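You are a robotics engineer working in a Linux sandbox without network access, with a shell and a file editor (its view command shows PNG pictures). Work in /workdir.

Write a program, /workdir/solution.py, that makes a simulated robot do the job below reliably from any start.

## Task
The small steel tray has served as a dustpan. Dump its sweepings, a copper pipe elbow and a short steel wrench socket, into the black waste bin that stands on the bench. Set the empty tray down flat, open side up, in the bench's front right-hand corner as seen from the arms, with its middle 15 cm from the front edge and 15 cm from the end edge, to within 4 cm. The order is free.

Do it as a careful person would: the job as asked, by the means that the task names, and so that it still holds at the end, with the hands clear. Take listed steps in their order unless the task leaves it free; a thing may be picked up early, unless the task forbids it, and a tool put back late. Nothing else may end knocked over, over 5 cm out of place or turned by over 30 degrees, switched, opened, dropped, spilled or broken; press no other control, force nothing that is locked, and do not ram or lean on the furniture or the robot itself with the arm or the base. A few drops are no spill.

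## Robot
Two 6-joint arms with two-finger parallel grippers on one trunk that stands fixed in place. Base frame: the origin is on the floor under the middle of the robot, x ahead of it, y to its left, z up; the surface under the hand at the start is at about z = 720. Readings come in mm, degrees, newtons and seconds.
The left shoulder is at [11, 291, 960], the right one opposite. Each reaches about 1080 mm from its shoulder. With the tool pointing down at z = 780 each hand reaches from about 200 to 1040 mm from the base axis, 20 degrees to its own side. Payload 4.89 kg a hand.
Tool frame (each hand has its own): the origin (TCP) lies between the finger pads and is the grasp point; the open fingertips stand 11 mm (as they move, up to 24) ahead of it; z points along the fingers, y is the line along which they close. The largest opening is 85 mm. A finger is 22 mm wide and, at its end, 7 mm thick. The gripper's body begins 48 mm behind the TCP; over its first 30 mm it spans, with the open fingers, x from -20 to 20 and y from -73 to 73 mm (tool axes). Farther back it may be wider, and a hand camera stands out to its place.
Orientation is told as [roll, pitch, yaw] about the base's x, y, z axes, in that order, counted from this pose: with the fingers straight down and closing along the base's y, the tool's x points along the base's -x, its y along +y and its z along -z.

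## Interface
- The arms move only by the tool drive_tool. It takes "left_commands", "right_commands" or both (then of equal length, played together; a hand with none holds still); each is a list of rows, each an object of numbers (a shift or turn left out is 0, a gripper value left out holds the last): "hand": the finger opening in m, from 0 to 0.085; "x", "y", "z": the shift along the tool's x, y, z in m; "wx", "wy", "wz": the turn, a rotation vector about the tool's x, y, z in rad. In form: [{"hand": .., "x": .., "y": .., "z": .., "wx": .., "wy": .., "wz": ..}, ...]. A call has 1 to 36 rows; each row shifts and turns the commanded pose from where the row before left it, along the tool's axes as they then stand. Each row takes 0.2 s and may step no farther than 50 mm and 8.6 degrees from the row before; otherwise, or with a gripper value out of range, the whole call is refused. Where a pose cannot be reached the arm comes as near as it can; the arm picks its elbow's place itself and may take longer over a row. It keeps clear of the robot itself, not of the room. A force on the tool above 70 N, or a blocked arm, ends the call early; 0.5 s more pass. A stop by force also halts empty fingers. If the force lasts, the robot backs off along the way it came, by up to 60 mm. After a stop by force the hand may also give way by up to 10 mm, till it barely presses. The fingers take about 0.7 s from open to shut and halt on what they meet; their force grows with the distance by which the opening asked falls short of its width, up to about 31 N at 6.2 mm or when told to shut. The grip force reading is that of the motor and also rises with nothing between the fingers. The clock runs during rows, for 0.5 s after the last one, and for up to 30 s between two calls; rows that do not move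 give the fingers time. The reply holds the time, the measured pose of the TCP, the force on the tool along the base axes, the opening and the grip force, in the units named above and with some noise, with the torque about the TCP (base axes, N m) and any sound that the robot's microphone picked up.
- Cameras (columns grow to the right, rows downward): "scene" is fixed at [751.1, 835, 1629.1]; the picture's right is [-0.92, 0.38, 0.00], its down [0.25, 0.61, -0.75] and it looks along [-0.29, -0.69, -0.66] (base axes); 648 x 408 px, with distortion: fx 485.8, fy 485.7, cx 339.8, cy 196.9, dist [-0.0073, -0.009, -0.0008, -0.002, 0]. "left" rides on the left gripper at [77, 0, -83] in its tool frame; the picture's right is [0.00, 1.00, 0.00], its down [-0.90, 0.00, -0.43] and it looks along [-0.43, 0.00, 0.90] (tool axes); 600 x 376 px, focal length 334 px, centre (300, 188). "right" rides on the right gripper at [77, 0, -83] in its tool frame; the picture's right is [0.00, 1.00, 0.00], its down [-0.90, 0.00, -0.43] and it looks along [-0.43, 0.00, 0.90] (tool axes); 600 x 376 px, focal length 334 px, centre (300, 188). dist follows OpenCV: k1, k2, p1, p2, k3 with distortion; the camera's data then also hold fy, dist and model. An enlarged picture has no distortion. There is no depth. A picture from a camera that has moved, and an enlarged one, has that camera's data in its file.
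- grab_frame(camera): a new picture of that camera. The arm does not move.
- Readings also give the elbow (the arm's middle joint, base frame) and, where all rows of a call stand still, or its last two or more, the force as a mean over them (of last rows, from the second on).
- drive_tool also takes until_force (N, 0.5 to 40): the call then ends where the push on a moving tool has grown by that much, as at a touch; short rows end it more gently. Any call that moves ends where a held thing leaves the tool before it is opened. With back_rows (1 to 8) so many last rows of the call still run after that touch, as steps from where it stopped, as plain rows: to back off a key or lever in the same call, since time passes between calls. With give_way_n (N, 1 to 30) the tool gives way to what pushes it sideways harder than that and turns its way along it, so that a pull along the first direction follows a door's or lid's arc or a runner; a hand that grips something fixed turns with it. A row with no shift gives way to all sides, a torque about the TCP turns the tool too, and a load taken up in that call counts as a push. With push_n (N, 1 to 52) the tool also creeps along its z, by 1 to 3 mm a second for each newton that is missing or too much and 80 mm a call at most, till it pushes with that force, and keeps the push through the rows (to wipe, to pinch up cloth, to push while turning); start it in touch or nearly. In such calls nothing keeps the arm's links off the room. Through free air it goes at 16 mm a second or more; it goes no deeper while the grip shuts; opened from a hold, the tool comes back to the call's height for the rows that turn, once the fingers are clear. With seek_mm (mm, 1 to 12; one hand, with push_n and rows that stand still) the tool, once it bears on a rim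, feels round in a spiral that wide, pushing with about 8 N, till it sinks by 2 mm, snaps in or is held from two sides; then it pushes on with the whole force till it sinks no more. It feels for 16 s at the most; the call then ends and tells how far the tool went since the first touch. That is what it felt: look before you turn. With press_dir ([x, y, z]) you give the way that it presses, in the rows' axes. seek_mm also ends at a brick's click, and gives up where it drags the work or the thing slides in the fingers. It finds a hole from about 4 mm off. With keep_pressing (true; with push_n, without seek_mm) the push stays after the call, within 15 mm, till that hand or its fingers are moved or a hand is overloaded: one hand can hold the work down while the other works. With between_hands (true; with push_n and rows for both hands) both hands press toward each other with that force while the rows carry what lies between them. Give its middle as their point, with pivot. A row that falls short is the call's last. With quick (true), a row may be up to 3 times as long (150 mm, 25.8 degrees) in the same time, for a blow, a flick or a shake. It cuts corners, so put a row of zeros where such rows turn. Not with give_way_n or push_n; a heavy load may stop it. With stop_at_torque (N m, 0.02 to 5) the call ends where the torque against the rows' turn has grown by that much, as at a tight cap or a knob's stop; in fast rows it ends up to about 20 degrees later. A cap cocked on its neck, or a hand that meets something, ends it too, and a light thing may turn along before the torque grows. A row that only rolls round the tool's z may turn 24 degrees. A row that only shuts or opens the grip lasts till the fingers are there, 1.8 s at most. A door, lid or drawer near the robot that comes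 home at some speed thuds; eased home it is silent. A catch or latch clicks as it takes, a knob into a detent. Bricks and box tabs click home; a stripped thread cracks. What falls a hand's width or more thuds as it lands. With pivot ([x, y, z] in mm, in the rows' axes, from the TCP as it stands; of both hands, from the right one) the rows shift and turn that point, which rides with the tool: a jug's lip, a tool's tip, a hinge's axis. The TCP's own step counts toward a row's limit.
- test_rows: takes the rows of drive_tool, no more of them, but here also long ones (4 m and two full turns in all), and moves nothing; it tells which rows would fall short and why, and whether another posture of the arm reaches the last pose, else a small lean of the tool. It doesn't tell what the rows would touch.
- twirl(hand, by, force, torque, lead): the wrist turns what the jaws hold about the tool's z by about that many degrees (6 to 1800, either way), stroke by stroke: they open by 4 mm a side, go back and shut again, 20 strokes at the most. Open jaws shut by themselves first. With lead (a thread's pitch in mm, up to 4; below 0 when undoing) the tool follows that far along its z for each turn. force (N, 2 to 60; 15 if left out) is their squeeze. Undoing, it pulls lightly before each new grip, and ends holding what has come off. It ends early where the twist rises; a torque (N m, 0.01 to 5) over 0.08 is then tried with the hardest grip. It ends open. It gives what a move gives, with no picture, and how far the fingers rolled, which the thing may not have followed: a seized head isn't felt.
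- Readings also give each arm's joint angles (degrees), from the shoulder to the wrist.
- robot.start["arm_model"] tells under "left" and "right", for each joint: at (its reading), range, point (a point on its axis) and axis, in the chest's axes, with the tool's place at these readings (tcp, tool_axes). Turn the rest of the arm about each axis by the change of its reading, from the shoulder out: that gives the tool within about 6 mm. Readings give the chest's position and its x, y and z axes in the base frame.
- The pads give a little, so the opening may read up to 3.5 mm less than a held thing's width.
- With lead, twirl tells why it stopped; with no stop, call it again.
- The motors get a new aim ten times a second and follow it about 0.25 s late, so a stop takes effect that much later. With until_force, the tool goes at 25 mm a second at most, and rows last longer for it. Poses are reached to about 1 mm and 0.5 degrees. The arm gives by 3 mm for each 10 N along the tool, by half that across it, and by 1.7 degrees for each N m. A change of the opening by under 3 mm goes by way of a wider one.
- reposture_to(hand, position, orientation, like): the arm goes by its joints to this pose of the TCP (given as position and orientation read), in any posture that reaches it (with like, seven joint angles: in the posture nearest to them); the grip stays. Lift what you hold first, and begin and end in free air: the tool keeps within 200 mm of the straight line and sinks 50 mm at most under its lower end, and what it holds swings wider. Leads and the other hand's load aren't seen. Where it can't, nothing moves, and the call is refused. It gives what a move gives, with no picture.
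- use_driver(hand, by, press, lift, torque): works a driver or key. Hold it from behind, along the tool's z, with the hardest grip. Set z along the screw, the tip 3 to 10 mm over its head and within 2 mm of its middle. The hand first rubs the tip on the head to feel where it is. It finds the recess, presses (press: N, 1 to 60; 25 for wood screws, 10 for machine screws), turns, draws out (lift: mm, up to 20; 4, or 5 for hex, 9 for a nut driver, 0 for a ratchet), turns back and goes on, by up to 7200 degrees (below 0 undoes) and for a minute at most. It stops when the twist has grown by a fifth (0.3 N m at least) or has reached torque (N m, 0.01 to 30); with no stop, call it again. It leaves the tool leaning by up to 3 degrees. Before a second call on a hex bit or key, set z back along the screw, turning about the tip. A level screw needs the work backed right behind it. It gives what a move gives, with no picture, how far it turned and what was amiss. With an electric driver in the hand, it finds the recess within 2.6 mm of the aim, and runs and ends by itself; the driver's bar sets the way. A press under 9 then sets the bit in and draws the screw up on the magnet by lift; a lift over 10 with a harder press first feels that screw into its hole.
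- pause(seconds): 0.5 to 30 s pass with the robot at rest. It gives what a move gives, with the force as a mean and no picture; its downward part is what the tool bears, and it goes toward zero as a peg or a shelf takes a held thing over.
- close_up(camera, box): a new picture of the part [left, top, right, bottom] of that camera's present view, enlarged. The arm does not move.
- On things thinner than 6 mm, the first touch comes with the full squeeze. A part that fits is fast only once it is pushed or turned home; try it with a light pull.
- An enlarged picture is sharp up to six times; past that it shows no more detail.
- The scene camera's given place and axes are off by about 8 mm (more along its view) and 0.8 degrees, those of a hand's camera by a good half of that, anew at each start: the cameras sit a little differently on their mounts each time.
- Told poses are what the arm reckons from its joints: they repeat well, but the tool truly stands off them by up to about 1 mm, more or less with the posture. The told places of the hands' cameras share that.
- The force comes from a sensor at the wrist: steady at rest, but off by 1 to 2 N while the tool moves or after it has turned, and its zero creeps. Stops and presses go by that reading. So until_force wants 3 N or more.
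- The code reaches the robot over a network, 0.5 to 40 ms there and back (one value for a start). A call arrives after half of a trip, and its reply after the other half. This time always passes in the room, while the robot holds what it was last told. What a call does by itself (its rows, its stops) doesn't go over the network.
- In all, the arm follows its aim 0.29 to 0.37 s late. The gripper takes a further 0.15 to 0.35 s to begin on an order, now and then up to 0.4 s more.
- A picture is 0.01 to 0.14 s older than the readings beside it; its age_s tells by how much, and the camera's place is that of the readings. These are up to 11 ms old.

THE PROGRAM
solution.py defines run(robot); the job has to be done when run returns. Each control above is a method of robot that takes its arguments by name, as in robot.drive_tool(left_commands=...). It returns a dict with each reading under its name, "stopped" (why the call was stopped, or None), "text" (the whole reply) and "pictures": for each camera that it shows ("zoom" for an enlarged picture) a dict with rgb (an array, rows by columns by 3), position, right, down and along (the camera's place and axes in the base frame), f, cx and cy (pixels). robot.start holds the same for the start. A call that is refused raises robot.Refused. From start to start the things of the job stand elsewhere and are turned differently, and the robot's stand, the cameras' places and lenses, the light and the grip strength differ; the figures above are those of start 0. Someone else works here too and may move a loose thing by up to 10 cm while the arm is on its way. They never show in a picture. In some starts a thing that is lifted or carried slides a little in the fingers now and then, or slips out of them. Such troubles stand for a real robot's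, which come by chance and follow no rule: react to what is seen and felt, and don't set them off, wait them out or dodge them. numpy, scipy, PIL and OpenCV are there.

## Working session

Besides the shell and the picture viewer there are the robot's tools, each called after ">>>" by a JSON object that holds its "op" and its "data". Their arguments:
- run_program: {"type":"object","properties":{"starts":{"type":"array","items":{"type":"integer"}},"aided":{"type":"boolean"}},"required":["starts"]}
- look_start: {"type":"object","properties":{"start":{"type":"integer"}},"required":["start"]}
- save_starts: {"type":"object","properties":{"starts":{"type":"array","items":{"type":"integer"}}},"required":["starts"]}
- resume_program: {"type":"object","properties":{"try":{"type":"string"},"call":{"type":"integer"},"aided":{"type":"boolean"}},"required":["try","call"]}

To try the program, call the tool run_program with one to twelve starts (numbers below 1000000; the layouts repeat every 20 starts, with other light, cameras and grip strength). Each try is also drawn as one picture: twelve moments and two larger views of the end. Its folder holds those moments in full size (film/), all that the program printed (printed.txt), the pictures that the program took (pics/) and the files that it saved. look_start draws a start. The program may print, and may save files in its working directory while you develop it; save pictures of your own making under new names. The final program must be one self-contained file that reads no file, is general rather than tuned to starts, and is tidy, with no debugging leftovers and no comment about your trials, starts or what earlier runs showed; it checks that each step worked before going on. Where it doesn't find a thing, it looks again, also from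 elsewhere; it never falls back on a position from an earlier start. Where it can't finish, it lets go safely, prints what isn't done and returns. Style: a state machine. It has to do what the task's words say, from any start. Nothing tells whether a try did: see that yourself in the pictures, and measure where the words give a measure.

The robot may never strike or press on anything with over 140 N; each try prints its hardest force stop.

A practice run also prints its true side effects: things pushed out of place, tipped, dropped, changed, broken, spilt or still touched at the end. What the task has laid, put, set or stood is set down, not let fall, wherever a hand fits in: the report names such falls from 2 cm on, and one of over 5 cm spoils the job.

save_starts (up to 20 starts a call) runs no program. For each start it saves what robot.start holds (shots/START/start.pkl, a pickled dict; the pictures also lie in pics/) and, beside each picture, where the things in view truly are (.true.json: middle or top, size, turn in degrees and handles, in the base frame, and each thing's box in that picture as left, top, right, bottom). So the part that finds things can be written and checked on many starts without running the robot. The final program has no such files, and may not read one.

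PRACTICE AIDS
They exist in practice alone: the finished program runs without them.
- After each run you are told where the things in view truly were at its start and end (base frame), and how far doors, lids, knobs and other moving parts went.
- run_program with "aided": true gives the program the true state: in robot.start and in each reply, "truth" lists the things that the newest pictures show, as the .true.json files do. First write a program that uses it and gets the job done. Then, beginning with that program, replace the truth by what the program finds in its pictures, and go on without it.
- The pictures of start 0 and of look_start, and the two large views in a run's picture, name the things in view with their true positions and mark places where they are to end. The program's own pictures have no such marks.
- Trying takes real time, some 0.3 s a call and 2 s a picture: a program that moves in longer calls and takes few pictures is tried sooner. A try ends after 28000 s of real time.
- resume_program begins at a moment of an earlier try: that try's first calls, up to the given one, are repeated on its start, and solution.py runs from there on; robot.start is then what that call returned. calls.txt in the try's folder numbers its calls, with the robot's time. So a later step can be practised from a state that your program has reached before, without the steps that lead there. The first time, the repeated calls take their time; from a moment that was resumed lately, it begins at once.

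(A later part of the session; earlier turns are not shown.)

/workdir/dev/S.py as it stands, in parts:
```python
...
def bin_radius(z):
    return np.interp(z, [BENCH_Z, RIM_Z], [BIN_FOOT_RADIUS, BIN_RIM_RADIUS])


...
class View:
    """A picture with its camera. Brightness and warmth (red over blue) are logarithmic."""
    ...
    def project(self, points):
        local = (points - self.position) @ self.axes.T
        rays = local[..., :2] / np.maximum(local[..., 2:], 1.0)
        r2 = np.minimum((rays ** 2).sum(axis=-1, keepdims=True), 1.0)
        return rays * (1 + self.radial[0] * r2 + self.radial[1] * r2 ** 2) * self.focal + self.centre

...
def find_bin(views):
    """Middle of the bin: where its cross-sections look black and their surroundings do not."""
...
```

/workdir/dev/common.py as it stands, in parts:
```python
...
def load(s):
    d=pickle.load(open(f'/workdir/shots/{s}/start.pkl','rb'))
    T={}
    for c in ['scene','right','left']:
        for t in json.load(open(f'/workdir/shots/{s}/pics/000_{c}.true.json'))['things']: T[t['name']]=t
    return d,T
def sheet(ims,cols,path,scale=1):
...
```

```bash
cd /workdir/dev && wc -l sol.py wrap.py && cat sol.py
```

```text
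  831 sol.py
   37 wrap.py
  868 total
"""Dump the steel tray into the waste bin and set it down in the bench's front right corner.

The tray is wider than the jaws open, so a leaning hand pinches its side wall and pours by
rolling the wrist. Lengths are in mm, angles in degrees, poses are 4x4 matrices in the base frame.
"""
from dataclasses import dataclass
from itertools import product

import cv2
import numpy as np
from scipy.ndimage import map_coordinates
from scipy.optimize import minimize
from scipy.spatial.transform import Rotation

# The things of the job.
BENCH_Z = 720.0
GOAL_INSET = 150.0
GOAL_TOLERANCE = 18.0
TRAY_HALF = np.array([55.0, 45.0])
TRAY_HEIGHT, TRAY_FLOOR, TRAY_WALL, TRAY_CORNER = 16.0, 4.0, 2.6, 12.0
BIN_HEIGHT, BIN_RIM_RADIUS, BIN_FOOT_RADIUS = 270.0, 120.0, 95.0
RIM_Z = BENCH_Z + BIN_HEIGHT

# The hand, in its tool frame.
FINGERTIP, FINGER_HALF_WIDTH, FINGER_THICKNESS = 24.0, 11.0, 7.0
CAMERA_PLACE = np.array([77.0, 0.0, -83.0])
HAND_SPHERES = np.array([[0, 0, 5, 20], [0, 0, -25, 32], [0, 30, -65, 32], [0, -30, -65, 32],
                         [0, 0, -110, 48], [0, 0, -150, 45], [0, 0, -195, 45], [0, 0, -245, 55],
                         [80, 0, -95, 35]], float)
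LINK_RADIUS = 50.0

# How the tray is handled.
OPENING = 12.0
LEAN = 30.0
POUR_PITCH, POUR_ROLL = 100.0, 150.0
CARRY_Z = RIM_Z + 65.0
BESIDE_BIN = 225.0
BIN_CLEARANCE = 15.0
MAX_SAG = 13.0
TOUCH_FORCE = 4.0

X, Y, Z = np.eye(3)
TOOL_DOWN = np.diag([-1.0, 1.0, -1.0])


class Trouble(Exception):
    """The job cannot go on."""


class Slipped(Exception):
    """The held thing has left the fingers."""


# ---------------------------------------------------------------- geometry

def turn(axis, degrees):
    return cv2.Rodrigues(np.asarray(axis, float) * np.radians(degrees))[0]


def rotation_vector(rotation):
    return Rotation.from_matrix(rotation).as_rotvec()


def pose(position=(0, 0, 0), rotation=np.eye(3)):
    matrix = np.eye(4)
    matrix[:3, :3], matrix[:3, 3] = rotation, position
    return matrix


def apply(frame, points):
    return np.asarray(points) @ frame[:3, :3].T + frame[:3, 3]


def raised(frame, height):
    return pose(height * Z) @ frame


def level(xy, yaw=0.0, z=BENCH_Z):
    return pose([xy[0], xy[1], z], turn(Z, yaw))


def bearing(vector):
    return np.degrees(np.arctan2(vector[1], vector[0]))


def tilt_of(frame):
    return np.degrees(np.arccos(np.clip(frame[2, 2], -1, 1)))


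def pointing(heading, pitch, roll=0.0):
    """Tool rotation with the fingers swung from straight down toward a heading."""
    return turn(Z, heading) @ turn(Y, -pitch) @ TOOL_DOWN @ turn(Z, roll)


def viewpoint(xy, heading, back, height, pitch=0.0):
    """Tool pose that puts the hand's camera behind and above a spot of the bench."""
    rotation = pointing(heading, pitch)
    return pose(apply(level(xy, heading), [-back, 0, height]) - rotation @ CAMERA_PLACE, rotation)


def subdivide(start, waypoints, step, angle):
    """Poses along the waypoints, no more than a step and an angle apart."""
    poses = []
    for end in waypoints:
        change = np.linalg.inv(start) @ end
        shift, twist = change[:3, 3], np.degrees(rotation_vector(change[:3, :3]))
        count = int(max(np.linalg.norm(shift) / step, np.linalg.norm(twist) / angle)) + 1
        poses += [start @ pose(t * shift, turn(twist, t)) for t in np.arange(1, count + 1) / count]
        start = end
    return poses


def grid(half_x, half_y, step, z=0.0):
    """Points of a level rectangle round the origin, as an array of rows (x) by columns (y)."""
    nx, ny = int(half_x / step), int(half_y / step)
    x, y = np.mgrid[-nx:nx + 1, -ny:ny + 1] * float(step)
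    return np.dstack([x, y, np.full_like(x, z)])


def tray_outline(half, grow, z):
    """Points round the tray's rounded rectangle, grown by a margin."""
    points = []
    for quarter in range(4):
        a, b = np.roll(half, quarter) - TRAY_CORNER
        radius = TRAY_CORNER + grow
        side = [[a + radius, y, z] for y in np.linspace(-b, b, 18)]
        arc = [[a + radius * np.cos(t), b + radius * np.sin(t), z] for t in np.radians([18, 36, 54, 72])]
        points.append(np.array(side + arc) @ turn(Z, 90 * quarter).T)
    return np.vstack(points)


def bin_radius(z):
    return np.interp(z, [BENCH_Z, RIM_Z], [BIN_FOOT_RADIUS, BIN_RIM_RADIUS])


# ---------------------------------------------------------------- seeing

class View:
    """A picture with its camera. Brightness and warmth (red over blue) are logarithmic."""

    def __init__(self, picture, fingers=True):
        self.position = np.array(picture["position"], float)
        self.axes = np.array([picture["right"], picture["down"], picture["along"]], float)
        self.focal = np.array([picture["f"], picture.get("fy", picture["f"])])
        self.centre = np.array([picture["cx"], picture["cy"]])
        self.radial = picture.get("dist", (0, 0))[:2]
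        colour = np.log(cv2.GaussianBlur(picture["rgb"].astype(np.float32), (0, 0), 0.8) + 4)
        self.brightness = colour.mean(axis=2)
        self.warmth = colour[..., 0] - colour[..., 2]
        self.clear = np.ones_like(self.warmth)
        if fingers:
            self.clear[int(self.centre[1] + 0.11 * self.focal[1]):] = 0

    def project(self, points):
        local = (points - self.position) @ self.axes.T
        rays = local[..., :2] / np.maximum(local[..., 2:], 1.0)
        r2 = np.minimum((rays ** 2).sum(axis=-1, keepdims=True), 1.0)
        return rays * (1 + self.radial[0] * r2 + self.radial[1] * r2 ** 2) * self.focal + self.centre

    def sample(self, image, points):
        """The image's values where the points appear; zero outside the picture."""
        return read_pixels(image, self.project(points))

    def foreign(self):
        """From -1 where a pixel has the colour of the bench's wood to 1 where it has not."""
        seen = self.warmth[self.clear > 0]
        wood = np.median(seen[seen >= np.median(seen)])
        return np.clip(np.abs(self.warmth - wood) / 0.13 - 1, -1, 1)


def read_pixels(image, pixels):
    return map_coordinates(image, [pixels[..., 1], pixels[..., 0]], order=1)


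def correlate(image, kernel):
    return cv2.filter2D(image.astype(np.float32), -1, kernel.astype(np.float32),
                        borderType=cv2.BORDER_CONSTANT)


def average(mask):
    return mask / mask.sum()


def peak(scores):
    return np.unravel_index(np.argmax(scores), scores.shape)


def find_corner(view):
    """Frame of the bench's front right corner (x inward, y along the front), or None."""
    step = 3.0
    x, y, _ = grid(240, 240, step).transpose(2, 0, 1)
    front = np.sign(x) * average((abs(x) < 7) & (y > 0))
    end = np.sign(y) * average((abs(y) < 7) & (x > 0) & (x < 180))
    inside = average((x > 10) & (x < 160) & (y > 10))
    wood = -view.foreign() * view.clear
    best, corner = CORNER_MIN, None
    for yaw in np.arange(-15, 15.1, 1.5):
        points = apply(level(view.position[:2] + [150, 0], yaw), grid(360, 600, step))
        valid = cv2.erode(view.sample(view.clear, points), np.ones((7, 7))) > 0.99
        light = view.sample(view.brightness, points)
        rise_x, rise_y = (np.tanh(g / 0.12) * valid for g in np.gradient(light))
        edges = np.minimum(correlate(rise_x, abs(front) * (x == 0) + average((x == 0) & (y > 0))),
                           correlate(rise_y, average((y == 0) & (x > 0) & (x < 180))))
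        both = correlate(rise_x, average((x == 0) & (y > 0))) + correlate(rise_y, average((y == 0) & (x > 0) & (x < 180)))
        scores = (edges + both) / 3 * np.clip(2 * correlate(view.sample(wood, points), inside), 0, 1)
        if scores.max() > best:
            best, corner = scores.max(), level(points[peak(scores)], yaw)
    LOG('corner', best)
    return corner


def find_bin(views):
    """Middle of the bin: where its cross-sections look black and their surroundings do not."""
    step = 6.0
    radius = np.linalg.norm(grid(150, 150, step), axis=2)
    area = apply(level([750, 150]), grid(500, 900, step))
    heights = np.linspace(0, BIN_HEIGHT, 5)
    scores = np.zeros(area.shape[:2])
    for view in views:
        black = np.tanh((np.percentile(view.brightness, 80) - 0.65 - view.brightness) / 0.15) * view.clear
        for height in heights:
            size = bin_radius(BENCH_Z + height)
            kernel = average((radius < size) & (radius > size - 40)) - average((radius >= size) & (radius < size + 24))
            scores += correlate(view.sample(black, area + height * Z), kernel + 0.3 * average(radius < size))
    scores /= len(views) * len(heights)
    LOG('bin', scores.max())
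    return area[peak(scores)][:2] if scores.max() > BIN_MIN else None


def spot_trays(view, corner):
    """Poses of tray-sized patches on the bench that are not wood, the likeliest first."""
    step = 3.0
    points = apply(corner @ pose([230, 600, 0]), grid(270, 640, step, TRAY_HEIGHT - 3))
    top = view.sample(view.foreign() * view.clear, points)
    yaws = np.arange(-90, 90, 7.5)
    scores = []
    for yaw in yaws:
        outside = (abs(grid(84, 84, step) @ turn(Z, yaw))[..., :2] - TRAY_HALF).max(axis=2)
        scores.append(correlate(top, average(outside < -2) - average((outside > 2) & (outside < 14))) / 2)
    scores = np.array(scores)
    found = []
    while len(found) < 3 and scores.max() > SPOT_MIN:
        k, i, j = peak(scores)
        LOG('spot', scores.max())
        found.append(level(points[i, j], yaws[k]))
        scores[:, np.linalg.norm(points - points[i, j], axis=2) < 90] = 0
    return found


def fit_tray(view, guess):
    """Exact pose of the tray on the bench from a close view, or None if its outline is not there."""
    foreign = cv2.GaussianBlur(view.foreign(), (0, 0), 1.0)
    offset = np.zeros(3)
    for margins in ([2, 5, 8], [0.8, 2]):
        inner, outer = (np.vstack([tray_outline(TRAY_HALF, sign * m, TRAY_HEIGHT - 1) for m in margins])
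                        for sign in (-1, 1))

        def mismatch(v):
            tray = guess @ level(v, v[2], 0)
            return np.mean(view.sample(foreign, apply(tray, outer)) - view.sample(foreign, apply(tray, inner))) / 2

        result = refine(mismatch, offset, [margins[-1]] * 3)
        offset = result.x
    LOG('fit', -result.fun)
    return guess @ level(offset, offset[2], 0) if result.fun < -FIT_MIN else None


def refine(cost, start, steps):
    simplex = np.vstack([start, start + np.diag(steps)])
    return minimize(cost, start, method="Nelder-Mead",
                    options={"initial_simplex": simplex, "xatol": 0.1, "fatol": 1e-3, "maxfev": 300})


def camera_shift(view, tool):
    """How far the hand's camera sits from its told place (tool axes), from the fingertips, or None."""
    fingers = np.zeros(view.warmth.shape, np.uint8)
    for side in (-1, 1):
        corners = list(product([-FINGER_HALF_WIDTH, FINGER_HALF_WIDTH],
                               side * (OPENING / 2 + np.array([0, FINGER_THICKNESS])), [-12, FINGERTIP]))
        hull = cv2.convexHull(np.round(16 * view.project(apply(tool, corners))).astype(np.int32))
        cv2.fillConvexPoly(fingers, hull, 1, shift=4)
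    left, top, width, _ = cv2.boundingRect(fingers)
    pad, reach = 8, 32
    window = fingers[top - pad:top + 14, left - pad:left + width + pad]
    template = (average(window > 0) - average(window == 0)).astype(np.float32) / 2
    region = view.foreign()[top - pad - reach:top + 14 + reach, left - pad - reach:left + width + pad + reach]
    scores = cv2.matchTemplate(region.astype(np.float32), template, cv2.TM_CCORR)
    LOG('fingers', scores.max(), np.array(peak(scores)[::-1]) - reach)
    if scores.max() < FINGER_MIN:
        return None
    depth = (apply(tool, [FINGER_HALF_WIDTH, 0, FINGERTIP]) - view.position) @ view.axes[2]
    seen = (np.array(peak(scores)[::-1]) - reach) / view.focal * depth
    return -(seen @ view.axes[:2]) @ tool[:3, :3]


def fit_held_tray(view, tool, grip):
    """Pose of the pinched tray in the tool frame, from its shiny rim, or None if the rim is not seen."""
    rim = tray_outline(grip.half, -TRAY_WALL / 2, TRAY_HEIGHT - 0.5)
    light = cv2.GaussianBlur(view.brightness, (0, 0), 1.8)
    pinch = pose([grip.ahead, grip.side * grip.half[1], TRAY_HEIGHT - 3])
    unpinch = np.linalg.inv(pinch)
    nominal = np.linalg.inv(grip.tool) @ pinch
    tip = view.project(apply(tool, [FINGER_HALF_WIDTH, 0, FINGERTIP]))

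    def held(v):
        return nominal @ pose(v[2:], turn(Y, -v[0]) @ turn(X, grip.side * v[1])) @ unpinch

    def mismatch(v):
        points = apply(tool @ held(v), rim)
        pixels = view.project(points)
        across = (np.roll(pixels, -1, axis=0) - np.roll(pixels, 1, axis=0))[:, ::-1] * [1, -1]
        width = 2.5 * view.focal[0] / ((points - view.position) @ view.axes[2])
        across *= (width / np.linalg.norm(across, axis=1))[:, None]
        middle, one, other = read_pixels(light, np.array([pixels, pixels + across, pixels - across]))
        aside, below = (pixels - tip).T
        seen = (one * other > 0) & ((below < -5) | (abs(aside) > 40 + below))
        ridge = np.tanh((middle - one) / 0.2) + np.tanh((middle - other) / 0.2)
        return -np.mean(ridge * seen) / 2 + 0.0015 * (v[2:] @ v[2:])

    starts = [np.array([sag, droop, 0, 0, z], float)
              for sag, droop, z in product(range(-6, 37, 2), range(0, 17, 4), (-3, 0, 3))]
    best = min((refine(mismatch, v, [2, 2, 2, 1, 2]) for v in sorted(starts, key=mismatch)[:4]),
               key=lambda result: result.fun)
    LOG('held', -best.fun, best.x)
    return held(best.x) if best.fun < -HELD_MIN else None


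def clutter(view, tray, half):
    """Points of the tray's floor (base frame) that show the edges of something lying there."""
    points = apply(tray, grid(*(half - 13), 1.0, TRAY_FLOOR + 4))
    light = cv2.GaussianBlur(view.sample(view.brightness, points), (0, 0), 0.8)
    edges = np.hypot(*np.gradient(light))
    LOG('clutter', [(edges > t).sum() for t in (0.04, 0.06, 0.09)])
    return points[edges > 0.06]


def parts_in_bin(view, middle):
    """Names of the sweepings that show on the bin's black floor."""
    return {"elbow", "socket"}


# ---------------------------------------------------------------- moving

class Arm:
    """One arm: its model, to check a path beforehand, and its moves."""

    def __init__(self, robot, side):
        self.robot, self.side = robot, side
        self.readings = robot.start
        self.holding = False
        self.camera_shift = None
        model = robot.start["arm_model"][side]
        chest = pose(robot.start["chest position"], np.transpose(robot.start["chest axes"]))
        self.used = [i for i, axis in enumerate(model["axis"]) if np.any(axis)]
        self.home = np.array(model["at"])[self.used]
        self.axes = np.array(model["axis"])[self.used] @ chest[:3, :3].T
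        self.points = apply(chest, np.vstack([np.array(model["point"])[self.used], model["tcp"]]))
        self.tool_axes = chest[:3, :3] @ np.transpose(model["tool_axes"])
< truncated lines 363-508 >
...held = None          # that frame in the tool frame, as last seen
        self.full = True
        self.set_down_gently = False
        self.in_bin = set()
        self.grasps = 0

    def run(self):
        state = self.survey
        try:
            for _ in range(80):
                try:
                    LOG('STATE', state.__name__)
                    state = state()
                except Slipped:
                    state = self.recover
                if state is None:
                    return
            raise Trouble("too many steps had to be repeated")
        except (Trouble, self.robot.Refused) as why:
            self.give_up(why)

    # ---- states

    def survey(self):
        """Find the bin and the bench's corner."""
        self.bin = find_bin([View(self.robot.start["pictures"]["scene"], fingers=False)])
        for arm in (self.left, self.right):
            arm.set_opening(OPENING)
        self.stand_aside(self.left)
        self.locate_bin()
        self.corner = self.locate_corner()
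        self.goal = self.corner @ pose([GOAL_INSET, GOAL_INSET, 0])
        return self.search_tray

    def search_tray(self):
        """Look along the front of the bench from high up, and make sure of what is spotted from near."""
        for along, inward in ((380, 170), (150, 170), (650, 170), (380, 300), (900, 170)):
            spot = apply(self.corner, [inward, along, 0])
            if not self.visit([viewpoint(spot, 0, back, 480) for back in (130, 220)], (self.right, self.left)):
                continue
            for guess in spot_trays(self.arm.look(), self.corner):
                if self.inspect(guess, (self.right, self.left)):
                    return self.decide
        raise Trouble("the tray is not to be seen on the bench")

    def decide(self):
        """Choose what the tray needs next, and the arm and pinch that can do it."""
        if self.tray_is_placed():
            return self.check_bin
        for arm in (self.right, self.left):
            for self.picked_at, self.grip in self.pinches():
                if not self.can_do_job(arm):
                    continue
                if arm is self.arm:
                    return self.grasp
                return self.decide if self.inspect(self.tray, [arm]) else self.search_tray
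        raise Trouble("neither arm can pinch the tray and bring it where it has to go")

    def grasp(self):
        """Straddle the wall, feel for the tray's floor and pinch."""
        self.grasps += 1
        if self.grasps > 10:
            raise Trouble("the tray could not be kept in the fingers")
        if self.locate_bin() > 20:
            return self.decide
        arm, target = self.arm, self.picked_at @ self.grip.tool
        arm.move([raised(target, 60), raised(target, 34)])
        touched = arm.feel_toward(raised(target, -7))
        height = arm.tool[2, 3] - target[2, 3]
        LOG('touch', touched, height)
        if touched and height < 4:
            arm.move([raised(target, height + 1)])
            arm.set_opening(0)
            self.held = np.linalg.inv(self.grip.tool)
            if 1.5 < arm.read("gripper_width") < 5 and self.sag() < MAX_SAG / 2:
                arm.holding, self.set_down_gently = True, False
                return self.lift if self.full else self.carry_to_corner
        self.let_go()
        return self.look_again

    def lift(self):
        """Raise the tray beside the bin; take it back for a new grip if it has sagged."""
        self.carry([raised(self.picked_at, 8), raised(self.picked_at, 30), self.beside_bin()])
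        return self.pour if self.sag() < MAX_SAG else self.put_back

    def pour(self):
        """Bring the tray over the bin, tip it, level it and take it off the bin again."""
        self.locate_bin()
        path = self.pour_path(self.arm, [])
        if path is None:
            return self.put_back
        self.carry(path[:1])
        if self.locate_bin() > 20:
            return self.pour
        if self.sag() < 1.5 * MAX_SAG:
            path = self.pour_path(self.arm, [])
            if path is not None:
                self.carry(path)
                self.full = "thud" not in str(self.arm.readings.get("heard"))
                self.carry(path[-2::-1])
        self.carry([self.beside_bin()])
        return self.put_back if self.full else self.carry_to_corner

    def carry_to_corner(self):
        """Take the empty tray to the corner, or back for the other arm if this one does not reach."""
        path = [raised(self.goal, 35)]
        if self.held_pose()[2, 3] < BENCH_Z + 30:
            path.insert(0, raised(self.picked_at, 35))
        if not self.arm.can_follow(self.tool_path(path + [self.goal]), self.bin):
            return self.put_back
        self.carry(path)
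        return self.set_down(self.goal)

    def put_back(self):
        self.carry([raised(self.picked_at, 35)])
        return self.set_down(self.picked_at)

    def look_again(self):
        return self.decide if self.inspect(self.tray, [self.arm]) else self.search_tray

    def recover(self):
        print("The tray slipped out of the fingers; looking for it.")
        self.set_down_gently = False
        self.let_go()
        return self.search_tray

    def check_bin(self):
        """Look into the bin for both parts."""
        for heading in (0, -50, 40):
            if not self.visit([viewpoint(self.bin, heading, 45, 450, -8)], (self.left, self.right)):
                continue
            floor = self.arm.look().project(apply(level(self.bin), grid(105, 105, 105)))
            box = np.r_[floor.min(axis=(0, 1)).clip(0), floor.max(axis=(0, 1))].round().tolist()
            picture = self.robot.close_up(camera=self.arm.side, box=box)["pictures"]["zoom"]
            self.in_bin |= parts_in_bin(View(picture, fingers=False), self.bin)
            if len(self.in_bin) == 2:
                return self.finish
        raise Trouble("not both parts are to be seen in the bin")

    def finish(self):
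        self.stand_aside(self.arm)
        print("Done: the elbow and the socket are in the bin, and the empty tray stands in the corner.")

    def give_up(self, why):
        """Set down whatever is held, clear the hands and tell what is not done."""
        try:
            if self.arm.holding:
                if self.held_pose()[2, 3] > RIM_Z:
                    self.carry([self.beside_bin()])
                self.put_back()
            self.stand_aside(self.arm)
        except (Trouble, Slipped, self.robot.Refused):
            self.arm.set_opening(OPENING)
        print(f"Gave up: {why}.")
        for part in sorted({"elbow", "socket"} - self.in_bin):
            print(f"Not done: the {part} has not been seen in the bin.")
        if not self.tray_is_placed():
            print("Not done: the empty tray has not been set down in the corner.")

    # ---- looking

    def other(self, arm):
        return self.left if arm is self.right else self.right

    def stand_aside(self, arm, forward=0.0):
        """Wait high up on the arm's own side, with its camera on the bin."""
        post = np.r_[arm.base + [380 + forward, 300 if arm is self.left else -30], RIM_Z + 330]
        sight = np.r_[(700, 200) if self.bin is None else self.bin, BENCH_Z + BIN_HEIGHT / 2] - post
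        pitch = np.degrees(np.arctan2(np.linalg.norm(sight[:2]), -sight[2])) - 12
        for share in (1, 0.75, 0.5, 0):
            target = pose(post, pointing(bearing(sight), share * pitch))
            if np.allclose(target, arm.tool, atol=0.03, rtol=0.02):
                return
            way = arm.route(target, self.bin)
            if way:
                return arm.move(way)
        raise Trouble(f"the {arm.side} arm cannot get out of the way")

    def visit(self, targets, arms):
        """Bring the first arm that can to one of the poses, the other one aside; tell whether one could."""
        for arm, target in product(arms, targets):
            way = arm.route(target, self.bin)
            if way:
                if arm is not self.arm:
                    self.stand_aside(self.arm)
                    self.arm = arm
                arm.move(way)
                return True
        return False

    def locate_bin(self):
        """Find the bin anew with the scene camera and the idle hand; tell how far it has moved."""
        idle = self.other(self.arm)
        for forward in (None, 120, -80):
            if forward is not None:
                self.stand_aside(idle, forward)
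            scene = View(self.robot.grab_frame(camera="scene")["pictures"]["scene"], fingers=False)
            middle = find_bin([scene, idle.look()])
            if middle is not None:
                moved = 0.0 if self.bin is None else np.linalg.norm(middle - self.bin)
                self.bin = middle
                CHECK('bin', middle)
                return moved
        raise Trouble("the bin is not to be seen")

    def locate_corner(self):
        """The bench's corner, once two views agree on it."""
        seen = [find_corner(View(self.robot.start["pictures"]["right"]))]
        for forward, aside in ((0, 0), (-60, -90), (60, 90), (-120, 200), (80, -220)):
            around = self.right.base + [450, 0] if seen[-1] is None else seen[-1][:2, 3]
            if self.visit([viewpoint(around + [forward, 120 + aside], 0, -30, 400, -10)], [self.right]):
                corner = find_corner(self.right.look())
                if corner is not None and any(
                        np.linalg.norm(corner[:2, 3] - old[:2, 3]) < 20 for old in seen if old is not None):
                    CHECK('corner', corner)
                    return corner
                seen.append(corner)
        raise Trouble("the bench's front right corner is not to be seen")

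    def inspect(self, guess, arms):
        """Measure the tray and what lies in it from close by; tell whether it is there."""
        for heading, back, height in ((0, 62, 260), (25, 62, 280), (-25, 70, 300)):
            if not self.visit([viewpoint(guess[:2, 3], heading, back, height)], arms):
                continue
            arm, view = self.arm, self.arm.look()
            if arm.camera_shift is None:
                arm.camera_shift = camera_shift(view, arm.tool)
                if arm.camera_shift is None:
                    continue
                view.position += arm.tool[:3, :3] @ arm.camera_shift
            for spotted in spot_trays(view, self.corner)[:1]:
                guess, tray = spotted, fit_tray(view, spotted)
                if tray is not None:
                    self.tray, self.litter = tray, clutter(view, tray, TRAY_HALF)
                    self.full = len(self.litter) > 40
                    CHECK('tray', tray)
                    return True
        return False

    def sag(self):
        """See how the tray hangs in the fingers; tell how far it has tilted there."""
        held = fit_held_tray(self.arm.look(), self.arm.tool, self.grip)
        if held is None:
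            return np.inf
        self.held = held
        CHECK('held', self.held_pose(), self.arm.tool, self.grip, self.arm.camera_shift)
        return tilt_of(self.grip.tool @ held)

    def tray_is_placed(self):
        return (self.set_down_gently and not self.full
                and np.linalg.norm(self.tray[:2, 3] - self.goal[:2, 3]) < GOAL_TOLERANCE)

    # ---- planning

    def pinches(self):
        """Tray frames and pinches, best first: clear of the contents, the wrist on the robot's side."""
        options = []
        for quarter, side, share in product(range(4), (-1, 1), (0.47, -0.1)):
            frame, half = self.tray @ level([0, 0], 90 * quarter, 0), np.roll(TRAY_HALF, quarter)
            askew = abs(bearing(self.corner[:3, :3].T @ frame[:3, 0]))
            grip = Grip(half, side, share * half[0])
            finger = apply(frame, [grip.ahead - 5, side * (half[1] - 6), 0])
            crowded = np.sum(np.linalg.norm(self.litter[:, :2] - finger[:2], axis=1) < 12) > 5
            if askew < 65:
                options.append((askew + 10 * side + 60 * (share < 0) + 200 * crowded, frame, grip))
        return [option[1:] for option in sorted(options, key=lambda option: option[0])]

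    def can_do_job(self, arm):
        """Whether the arm, with the chosen pinch, gets a full tray to pour or an empty one to the corner."""
        self.held = np.linalg.inv(self.grip.tool)
        approach = [raised(self.picked_at, height) for height in (150, 0, 35)]
        way = arm.route(self.tool_path(approach)[0], self.bin)
        if way is None:
            return False
        if self.full:
            way += self.tool_path(approach + [self.beside_bin()])
            return arm.can_follow(way, self.bin) and self.pour_path(arm, way) is not None
        return arm.can_follow(way + self.tool_path(approach + [raised(self.goal, 35), self.goal]), self.bin)

    def pour_path(self, arm, lead_in):
        """The tray's poses for a pour that the arm can do after the lead-in, or None."""
        outward = bearing(self.bin - arm.base)
        for short, swing in product((0, 30, 55), (-10, 10, -30, 30, -50, 50, -70, 70)):
            path = self.grip.pour(self.bin, outward + swing, short)
            if arm.can_follow(lead_in + self.tool_path(path), self.bin):
                LOG('pour', arm.side, self.grip.side, short, swing)
                return path
        return None

    def beside_bin(self):
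        """The tray's pose at carrying height next to the bin, on the side where it was picked up."""
        away = self.picked_at[:2, 3] - self.bin
        return level(self.bin + away / np.linalg.norm(away) * BESIDE_BIN, bearing(self.picked_at[:, 0]), CARRY_Z)

    # ---- handling

    def held_pose(self):
        return self.arm.tool @ self.held

    def tool_path(self, tray_poses):
        return [tray @ np.linalg.inv(self.held) for tray in tray_poses]

    def carry(self, tray_poses):
        self.arm.move(self.tool_path(tray_poses))

    def set_down(self, place):
        """Level the tray, lower it until it bears on the bench and let go; return the next state."""
        self.sag()
        self.carry([raised(place, 14)])
        for _ in range(3):
            self.arm.feel_toward(self.tool_path([raised(place, -12)])[0])
            LOG('down', self.held_pose()[2, 3] - BENCH_Z)
            if self.held_pose()[2, 3] < BENCH_Z + 6:
                CHECK('release', self.held_pose())
                self.tray = place @ level([0, 0], 0 if self.grip.half[0] > self.grip.half[1] else 90, 0)
                self.set_down_gently = True
                self.let_go()
                return self.look_again
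        raise Trouble("something is in the way under the tray")

    def let_go(self):
        self.arm.set_opening(OPENING)
        if self.arm.tool[2, 3] < BENCH_Z + 100:
            self.arm.move([raised(self.arm.tool, 20), raised(self.arm.tool, 65)])


def run(robot):
    Job(robot).run()
```

```bash
cd /workdir/dev && cat wrap.py mk.sh common.py show.py t5.py; ls /workdir /workdir/runs | head -80
```

```text
CORNER_MIN=0.3; BIN_MIN=0.3; SPOT_MIN=0.3; FIT_MIN=0.3; FINGER_MIN=0.3; HELD_MIN=0.05
import pickle as _pk, time as _time
_S={'f':None,'r':None,'n':0,'pics':{}}
np.set_printoptions(precision=1,suppress=True,linewidth=200)
def LOG(*a):
    _S['last']=a; _S.setdefault('all',[]).append(a)
    if _S['f']: print(*[round(float(x),2) if isinstance(x,(float,np.floating)) else (np.array(x) if isinstance(x,list) else x) for x in a],file=_S['f'])
def _true(n):
    for t in (_S['r'] or {}).get('truth',[]) or []:
        if n in t['name']: _S[n]=t; return t
    return _S.get(n) if n=='bench' else None
def CHECK(kind,v,*more):
    if not _S['f']: return
    t=_true({'bin':'waste bin','corner':'bench'}.get(kind,'screw tray'))
    if kind=='bin': LOG('  ERR bin',v-t['centre'][:2] if t else 'na',v)
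    elif kind=='corner': LOG('  ERR corner',v[:2,3]-(np.array(t['top'][:2])-[475,605]) if t else 'na',bearing(v[:,0]),v[:2,3])
    else: LOG('  ERR',kind,apply(v,[0,0,8])-t['centre'] if t else 'na','yaw',(bearing(v[:,0])-t['yaw']+45)%90-45 if t else 'na','tilt',tilt_of(v),t and t['tilt'],apply(v,[0,0,8]))
    _S['n']+=1
    _pk.dump(dict(kind=kind,v=v,more=[m.__dict__ if isinstance(m,Grip) else m for m in more],truth=_S['r'].get('truth'),pics=_S['hist'][-2:] if kind=='bin' else _S['hist'][-1:]),open(f"chk_{_S['n']:02d}_{kind}.pkl",'wb'))
class _Spy:
    def __init__(s,r): s.r=r; s.start=r.start; s.Refused=r.Refused; _S['r']=r.start; _true('bench'); _S['hist']=[]
    def __getattr__(s,n):
        def f(**k):
            if 'HOOK' in globals(): k=HOOK(s.r,n,k) or k
            r=getattr(s.r,n)(**k); _S['r']=r
            _S['hist']=(_S['hist']+list(r['pictures'].values()))[-2:]
            if n=='drive_tool':
                a='left' if 'left_commands' in k else 'right'
                LOG('    t',r['time_s'],a,len(k[a+'_commands']),r[a+'_position'],r[a+'_joint angles'],r[a+'_gripper_width'],r.get('heard') or '',(r['stopped'] or '')[:70])
            return r
        return f
_run=run
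def run(robot):
    _S['f']=open('log.txt','w',buffering=1)
    _run(_Spy(robot))
    LOG('END',*[(t['name'],t['centre'],t['tilt']) for t in map(_true,('elbow','socket','screw tray','waste bin')) if t])
#!/bin/sh
cd /workdir; cat dev/sol.py dev/wrap.py $@ > solution.py; cp solution.py dev/S.py
import pickle,json,numpy as np,cv2
def load(s):
    d=pickle.load(open(f'/workdir/shots/{s}/start.pkl','rb'))
    T={}
    for c in ['scene','right','left']:
        for t in json.load(open(f'/workdir/shots/{s}/pics/000_{c}.true.json'))['things']: T[t['name']]=t
    return d,T
def sheet(ims,cols,path,scale=1):
    h=max(i.shape[0] for i in ims);w=max(i.shape[1] for i in ims)
    rows=-(-len(ims)//cols)
    S=np.zeros((rows*h,cols*w,3),np.uint8)
    for k,i in enumerate(ims):
        if i.ndim==2:i=np.dstack([i]*3)
        S[k//cols*h:k//cols*h+i.shape[0],k%cols*w:k%cols*w+i.shape[1]]=i
    if scale!=1:S=cv2.resize(S,None,fx=scale,fy=scale,interpolation=cv2.INTER_AREA)
    cv2.imwrite(path,S[...,::-1])
import sys,glob
from common import *
d=sys.argv[1]; pat=sys.argv[2] if len(sys.argv)>2 else '*'
fs=[f for f in sorted(glob.glob(f'/workdir/runs/{d}*/pics/{pat}.png')) if '/000_' not in f]
ims=[]
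for f in fs:
    i=cv2.imread(f)[...,::-1].copy(); cv2.putText(i,f.split('/')[-3][:3]+' '+f.split('/')[-1],(5,18),0,0.6,(255,255,0),2); ims.append(i)
sheet(ims,int(sys.argv[3]) if len(sys.argv)>3 else 3,'/workdir/dev/show.png',float(sys.argv[4]) if len(sys.argv)>4 else 1)
from common import *; import S, time
from S import *
rows=[]
for s in range(60):
    d,T=load(s); P=d['pictures']; S._S['all']=[]
    t0=time.time(); v=View(P['right']); c=find_corner(v); sc=S._S['last'][1]; t1=time.time()
    ct=np.array(T['plank bench top']['top'][:2])-[475,605]
    b=find_bin([View(P['scene'],False)]); sb=S._S['last'][1]; t2=time.time()
    S._S['all']=[]; tr=spot_trays(View(P['right'],False),level(ct)); t3=time.time()
    print(s,'corner',None if c is None else c[:2,3]-ct,round(float(sc),2),'bin',None if b is None else b-T['waste bin']['centre'][:2],round(sb,2),'tray',tr[0][:2,3]-T['screw tray']['centre'][:2] if tr else None,[round(float(a[1]),2) for a in S._S['all']])
print(t1-t0,t2-t1,t3-t2)
/workdir:
dev
pics
runs
shots
solution.py
start0

/workdir/runs:
002_start0
003_start0
003_start1
003_start10
003_start16
003_start17
003_start3
003_start4
003_start5
003_start6
003_start7
003_start8
003_start9
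004_start0
004_start4
004_start5
004_start9
005_start0
005_start1
005_start17
005_start4
005_start9
006_start0
006_start16
006_start4
006_start9
```

```bash
cd /workdir/dev && sed -n 345,515p sol.py
```

```text
    """One arm: its model, to check a path beforehand, and its moves."""

    def __init__(self, robot, side):
        self.robot, self.side = robot, side
        self.readings = robot.start
        self.holding = False
        self.camera_shift = None
        model = robot.start["arm_model"][side]
        chest = pose(robot.start["chest position"], np.transpose(robot.start["chest axes"]))
        self.used = [i for i, axis in enumerate(model["axis"]) if np.any(axis)]
        self.home = np.array(model["at"])[self.used]
        self.axes = np.array(model["axis"])[self.used] @ chest[:3, :3].T
        self.points = apply(chest, np.vstack([np.array(model["point"])[self.used], model["tcp"]]))
        self.tool_axes = chest[:3, :3] @ np.transpose(model["tool_axes"])
        # Keep off the joints' stops, the stretched or folded elbow and the flat wrist.
        self.limits = np.array(model["range"])[self.used] + [4, -4]
        self.limits[2], self.limits[4] = (14, 148), (25, 155)

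    def read(self, name):
        return self.readings[f"{self.side}_{name}"]

    @property
    def tool(self):
        rotation = Rotation.from_euler("xyz", self.read("orientation"), degrees=True).as_matrix()
        return pose(self.read("position"), rotation @ TOOL_DOWN)

    @property
    def base(self):
        return self.points[0, :2]

    def solve(self, joints, target):
        """Joint angles near the given ones that reach the target, with the joints' places; or None."""
        for _ in range(12):
            rotation, points, axes = np.eye(3), [self.points[0]], []
            for axis, link, angle in zip(self.axes, np.diff(self.points, axis=0), joints - self.home):
                axes.append(rotation @ axis)
                rotation = rotation @ turn(axis, angle)
                points.append(points[-1] + rotation @ link)
            points = np.array(points)
            error = np.r_[(target[:3, 3] - points[-1]) / 300,
                          rotation_vector(target[:3, :3] @ (rotation @ self.tool_axes).T)]
            if abs(error).max() < 0.003:
                return joints, points
            jacobian = np.hstack([np.cross(axes, points[-1] - points[:-1]) / 300, axes])
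            joints = joints + np.degrees(np.linalg.solve(jacobian @ jacobian.T + 1e-3 * np.eye(6), jacobian @ error))
        return None

    def can_follow(self, waypoints, bin_middle):
        """Whether the arm gets along the waypoints within its limits and clear of the bin."""
        joints = np.array(self.read("joint angles"))[self.used]
        for target in subdivide(self.tool, waypoints, 70, 15):
            solution = self.solve(joints, target)
            if solution is None:
                return False
            joints, points = solution
            if np.any(joints < self.limits[:, 0]) or np.any(joints > self.limits[:, 1]):
                return False
            if bin_middle is not None and self.gap_to_bin(points, target, bin_middle) < BIN_CLEARANCE:
                return False
        return True

    @staticmethod
    def gap_to_bin(points, tool, middle):
        along = np.linspace(-0.2, 1, 7)[:, None]
        links = np.vstack([a + along * (b - a) for a, b in zip(points[2:5], points[3:6])])
        centres = np.vstack([apply(tool, HAND_SPHERES[:, :3]), links])
        radii = np.r_[HAND_SPHERES[:, 3], np.full(len(links), LINK_RADIUS)]
        beside = np.linalg.norm(centres[:, :2] - middle, axis=1) - bin_radius(centres[:, 2])
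        return np.min(np.hypot(np.maximum(beside, 0), np.maximum(centres[:, 2] - RIM_Z, 0)) - radii)

    def route(self, target, bin_middle):
        """Waypoints to the target, straight or else over the bin's height; None if there is no way."""
        here = self.tool
        high = [raised(frame, max(0, RIM_Z + 110 - frame[2, 3])) for frame in (here, target)]
        ways = ([target], [high[0], target], [high[1], target], high + [target])
        return next((way for way in ways if self.can_follow(way, bin_middle)), None)

    def drive(self, rows, **options):
        """Play the rows; tell whether they ran to their end."""
        for first in range(0, len(rows), 36):
            self.readings = self.robot.drive_tool(**{f"{self.side}_commands": rows[first:first + 36]}, **options)
            if self.holding and self.read("gripper_width") < 1.0:
                self.holding = False
                raise Slipped
            if self.readings["stopped"]:
                return False
        return True

    def rows(self, waypoints, step, angle):
        poses = [self.tool] + subdivide(self.tool, waypoints, step, angle)
        changes = [np.linalg.inv(a) @ b for a, b in zip(poses, poses[1:])]
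        return [dict(zip(("x", "y", "z", "wx", "wy", "wz"),
                         np.r_[change[:3, 3] / 1000, rotation_vector(change[:3, :3])].tolist()))
                for change in changes]

    def move(self, waypoints):
        if not self.drive(self.rows(waypoints, 36 if self.holding else 48, 8.4)):
            raise Trouble(f"the {self.side} arm was stopped ({self.readings['stopped']})")
        if np.linalg.norm(self.tool[:3, 3] - waypoints[-1][:3, 3]) > 20:
            raise Trouble(f"the {self.side} arm fell short of its pose")

    def feel_toward(self, target):
        """Creep toward the target; tell whether something was touched on the way."""
        return not self.drive(self.rows([target], 3.5, 2), until_force=TOUCH_FORCE)

    def set_opening(self, opening):
        self.holding = False
        self.drive([{"hand": opening / 1000}])

    def look(self):
        view = View(self.robot.grab_frame(camera=self.side)["pictures"][self.side])
        if self.camera_shift is not None:
            view.position += self.tool[:3, :3] @ self.camera_shift
        return view


@dataclass
class Grip:
    """A pinch on a tray wall. The tray's frame lies in the middle of its underside, x along that wall."""
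    half: np.ndarray
    side: int
    ahead: float

    @property
    def tool(self):
        """The tool's pose in the tray's frame, its lowest fingertip corner just over the floor."""
        rotation = pointing(0, LEAN)
        tip = [self.ahead, self.side * (self.half[1] - TRAY_WALL / 2),
               TRAY_FLOOR + 1 + FINGER_HALF_WIDTH * np.sin(np.radians(LEAN))]
        return pose(tip - FINGERTIP * rotation[:, 2], rotation)

    def pour(self, middle, heading, short):
        """The tray's poses over the bin, from level to tipped over its far wall.

        While it is still level, it may stay short of the bin's middle, as the arm then reaches least.
        """
        poses = []
        for t in np.linspace(0, 1, 6):
            rotation = pointing(heading, LEAN + t * (POUR_PITCH - LEAN), t * self.side * POUR_ROLL)
            place = apply(level(middle, heading, CARRY_Z + 25 * t),
                          [-short * max(0, 1 - 2.5 * t), self.side * 15 * (1 - t), 0])
            poses.append(pose(place, rotation @ pointing(0, LEAN).T))
        return poses


# ---------------------------------------------------------------- the job

class Job:
    """The state machine: each state does and checks one step and returns the next state."""

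    def __init__(self, robot):
        self.robot = robot
        self.left, self.right = Arm(robot, "left"), Arm(robot, "right")
        self.arm = self.right
        self.corner = self.goal = self.bin = None
        self.tray = None          # pose on the bench, x along its length
        self.litter = None        # where something lies in the tray
        self.grip = None
        self.picked_at = None     # pose on the bench, x along the pinched wall
        self.held = None          # that frame in the tool frame, as last seen
        self.full = True
        self.set_down_gently = False
        self.in_bin = set()
        self.grasps = 0

    def run(self):
        state = self.survey
        try:
            for _ in range(80):
                try:
                    LOG('STATE', state.__name__)
```

View /workdir/start0/pics/000_scene.png

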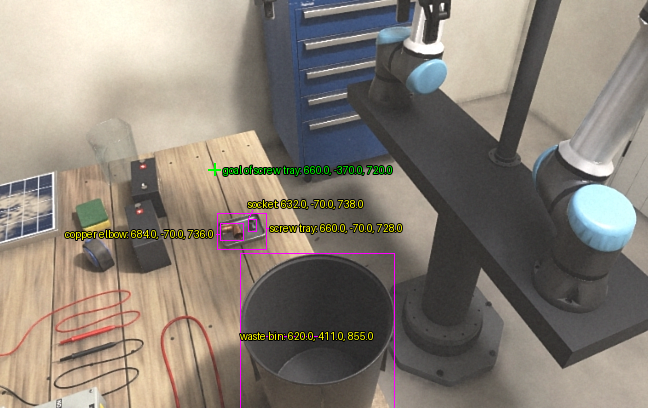

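```bash
cd /workdir/dev && cat > t6.py <<'E'
from common import *; import S, time
from S import *
ims=[]
for s in [11,20,21,23,42,27,34,44,2]:
    d,T=load(s); P=d['pictures']; v=View(P['scene'],False)
    b=find_bin([v]); im=P['scene']['rgb'].copy()
    for c,col in ((b,(255,0,0)),(np.array(T['waste bin']['centre'][:2]),(0,255,0))):
        for z in (720,990):
            t=np.linspace(0,6.28,40); p=v.project(np.c_[c[0]+bin_radius(z)*np.cos(t),c[1]+bin_radius(z)*np.sin(t),0*t+z])
            cv2.polylines(im,[p.astype(np.int32)],True,col,1)
    cv2.putText(im,str(s),(5,20),0,0.7,(255,255,0),2); ims.append(im)
sheet(ims,3,'show.png',0.9)
E
python3 t6.py
```

```text
(no output)
```

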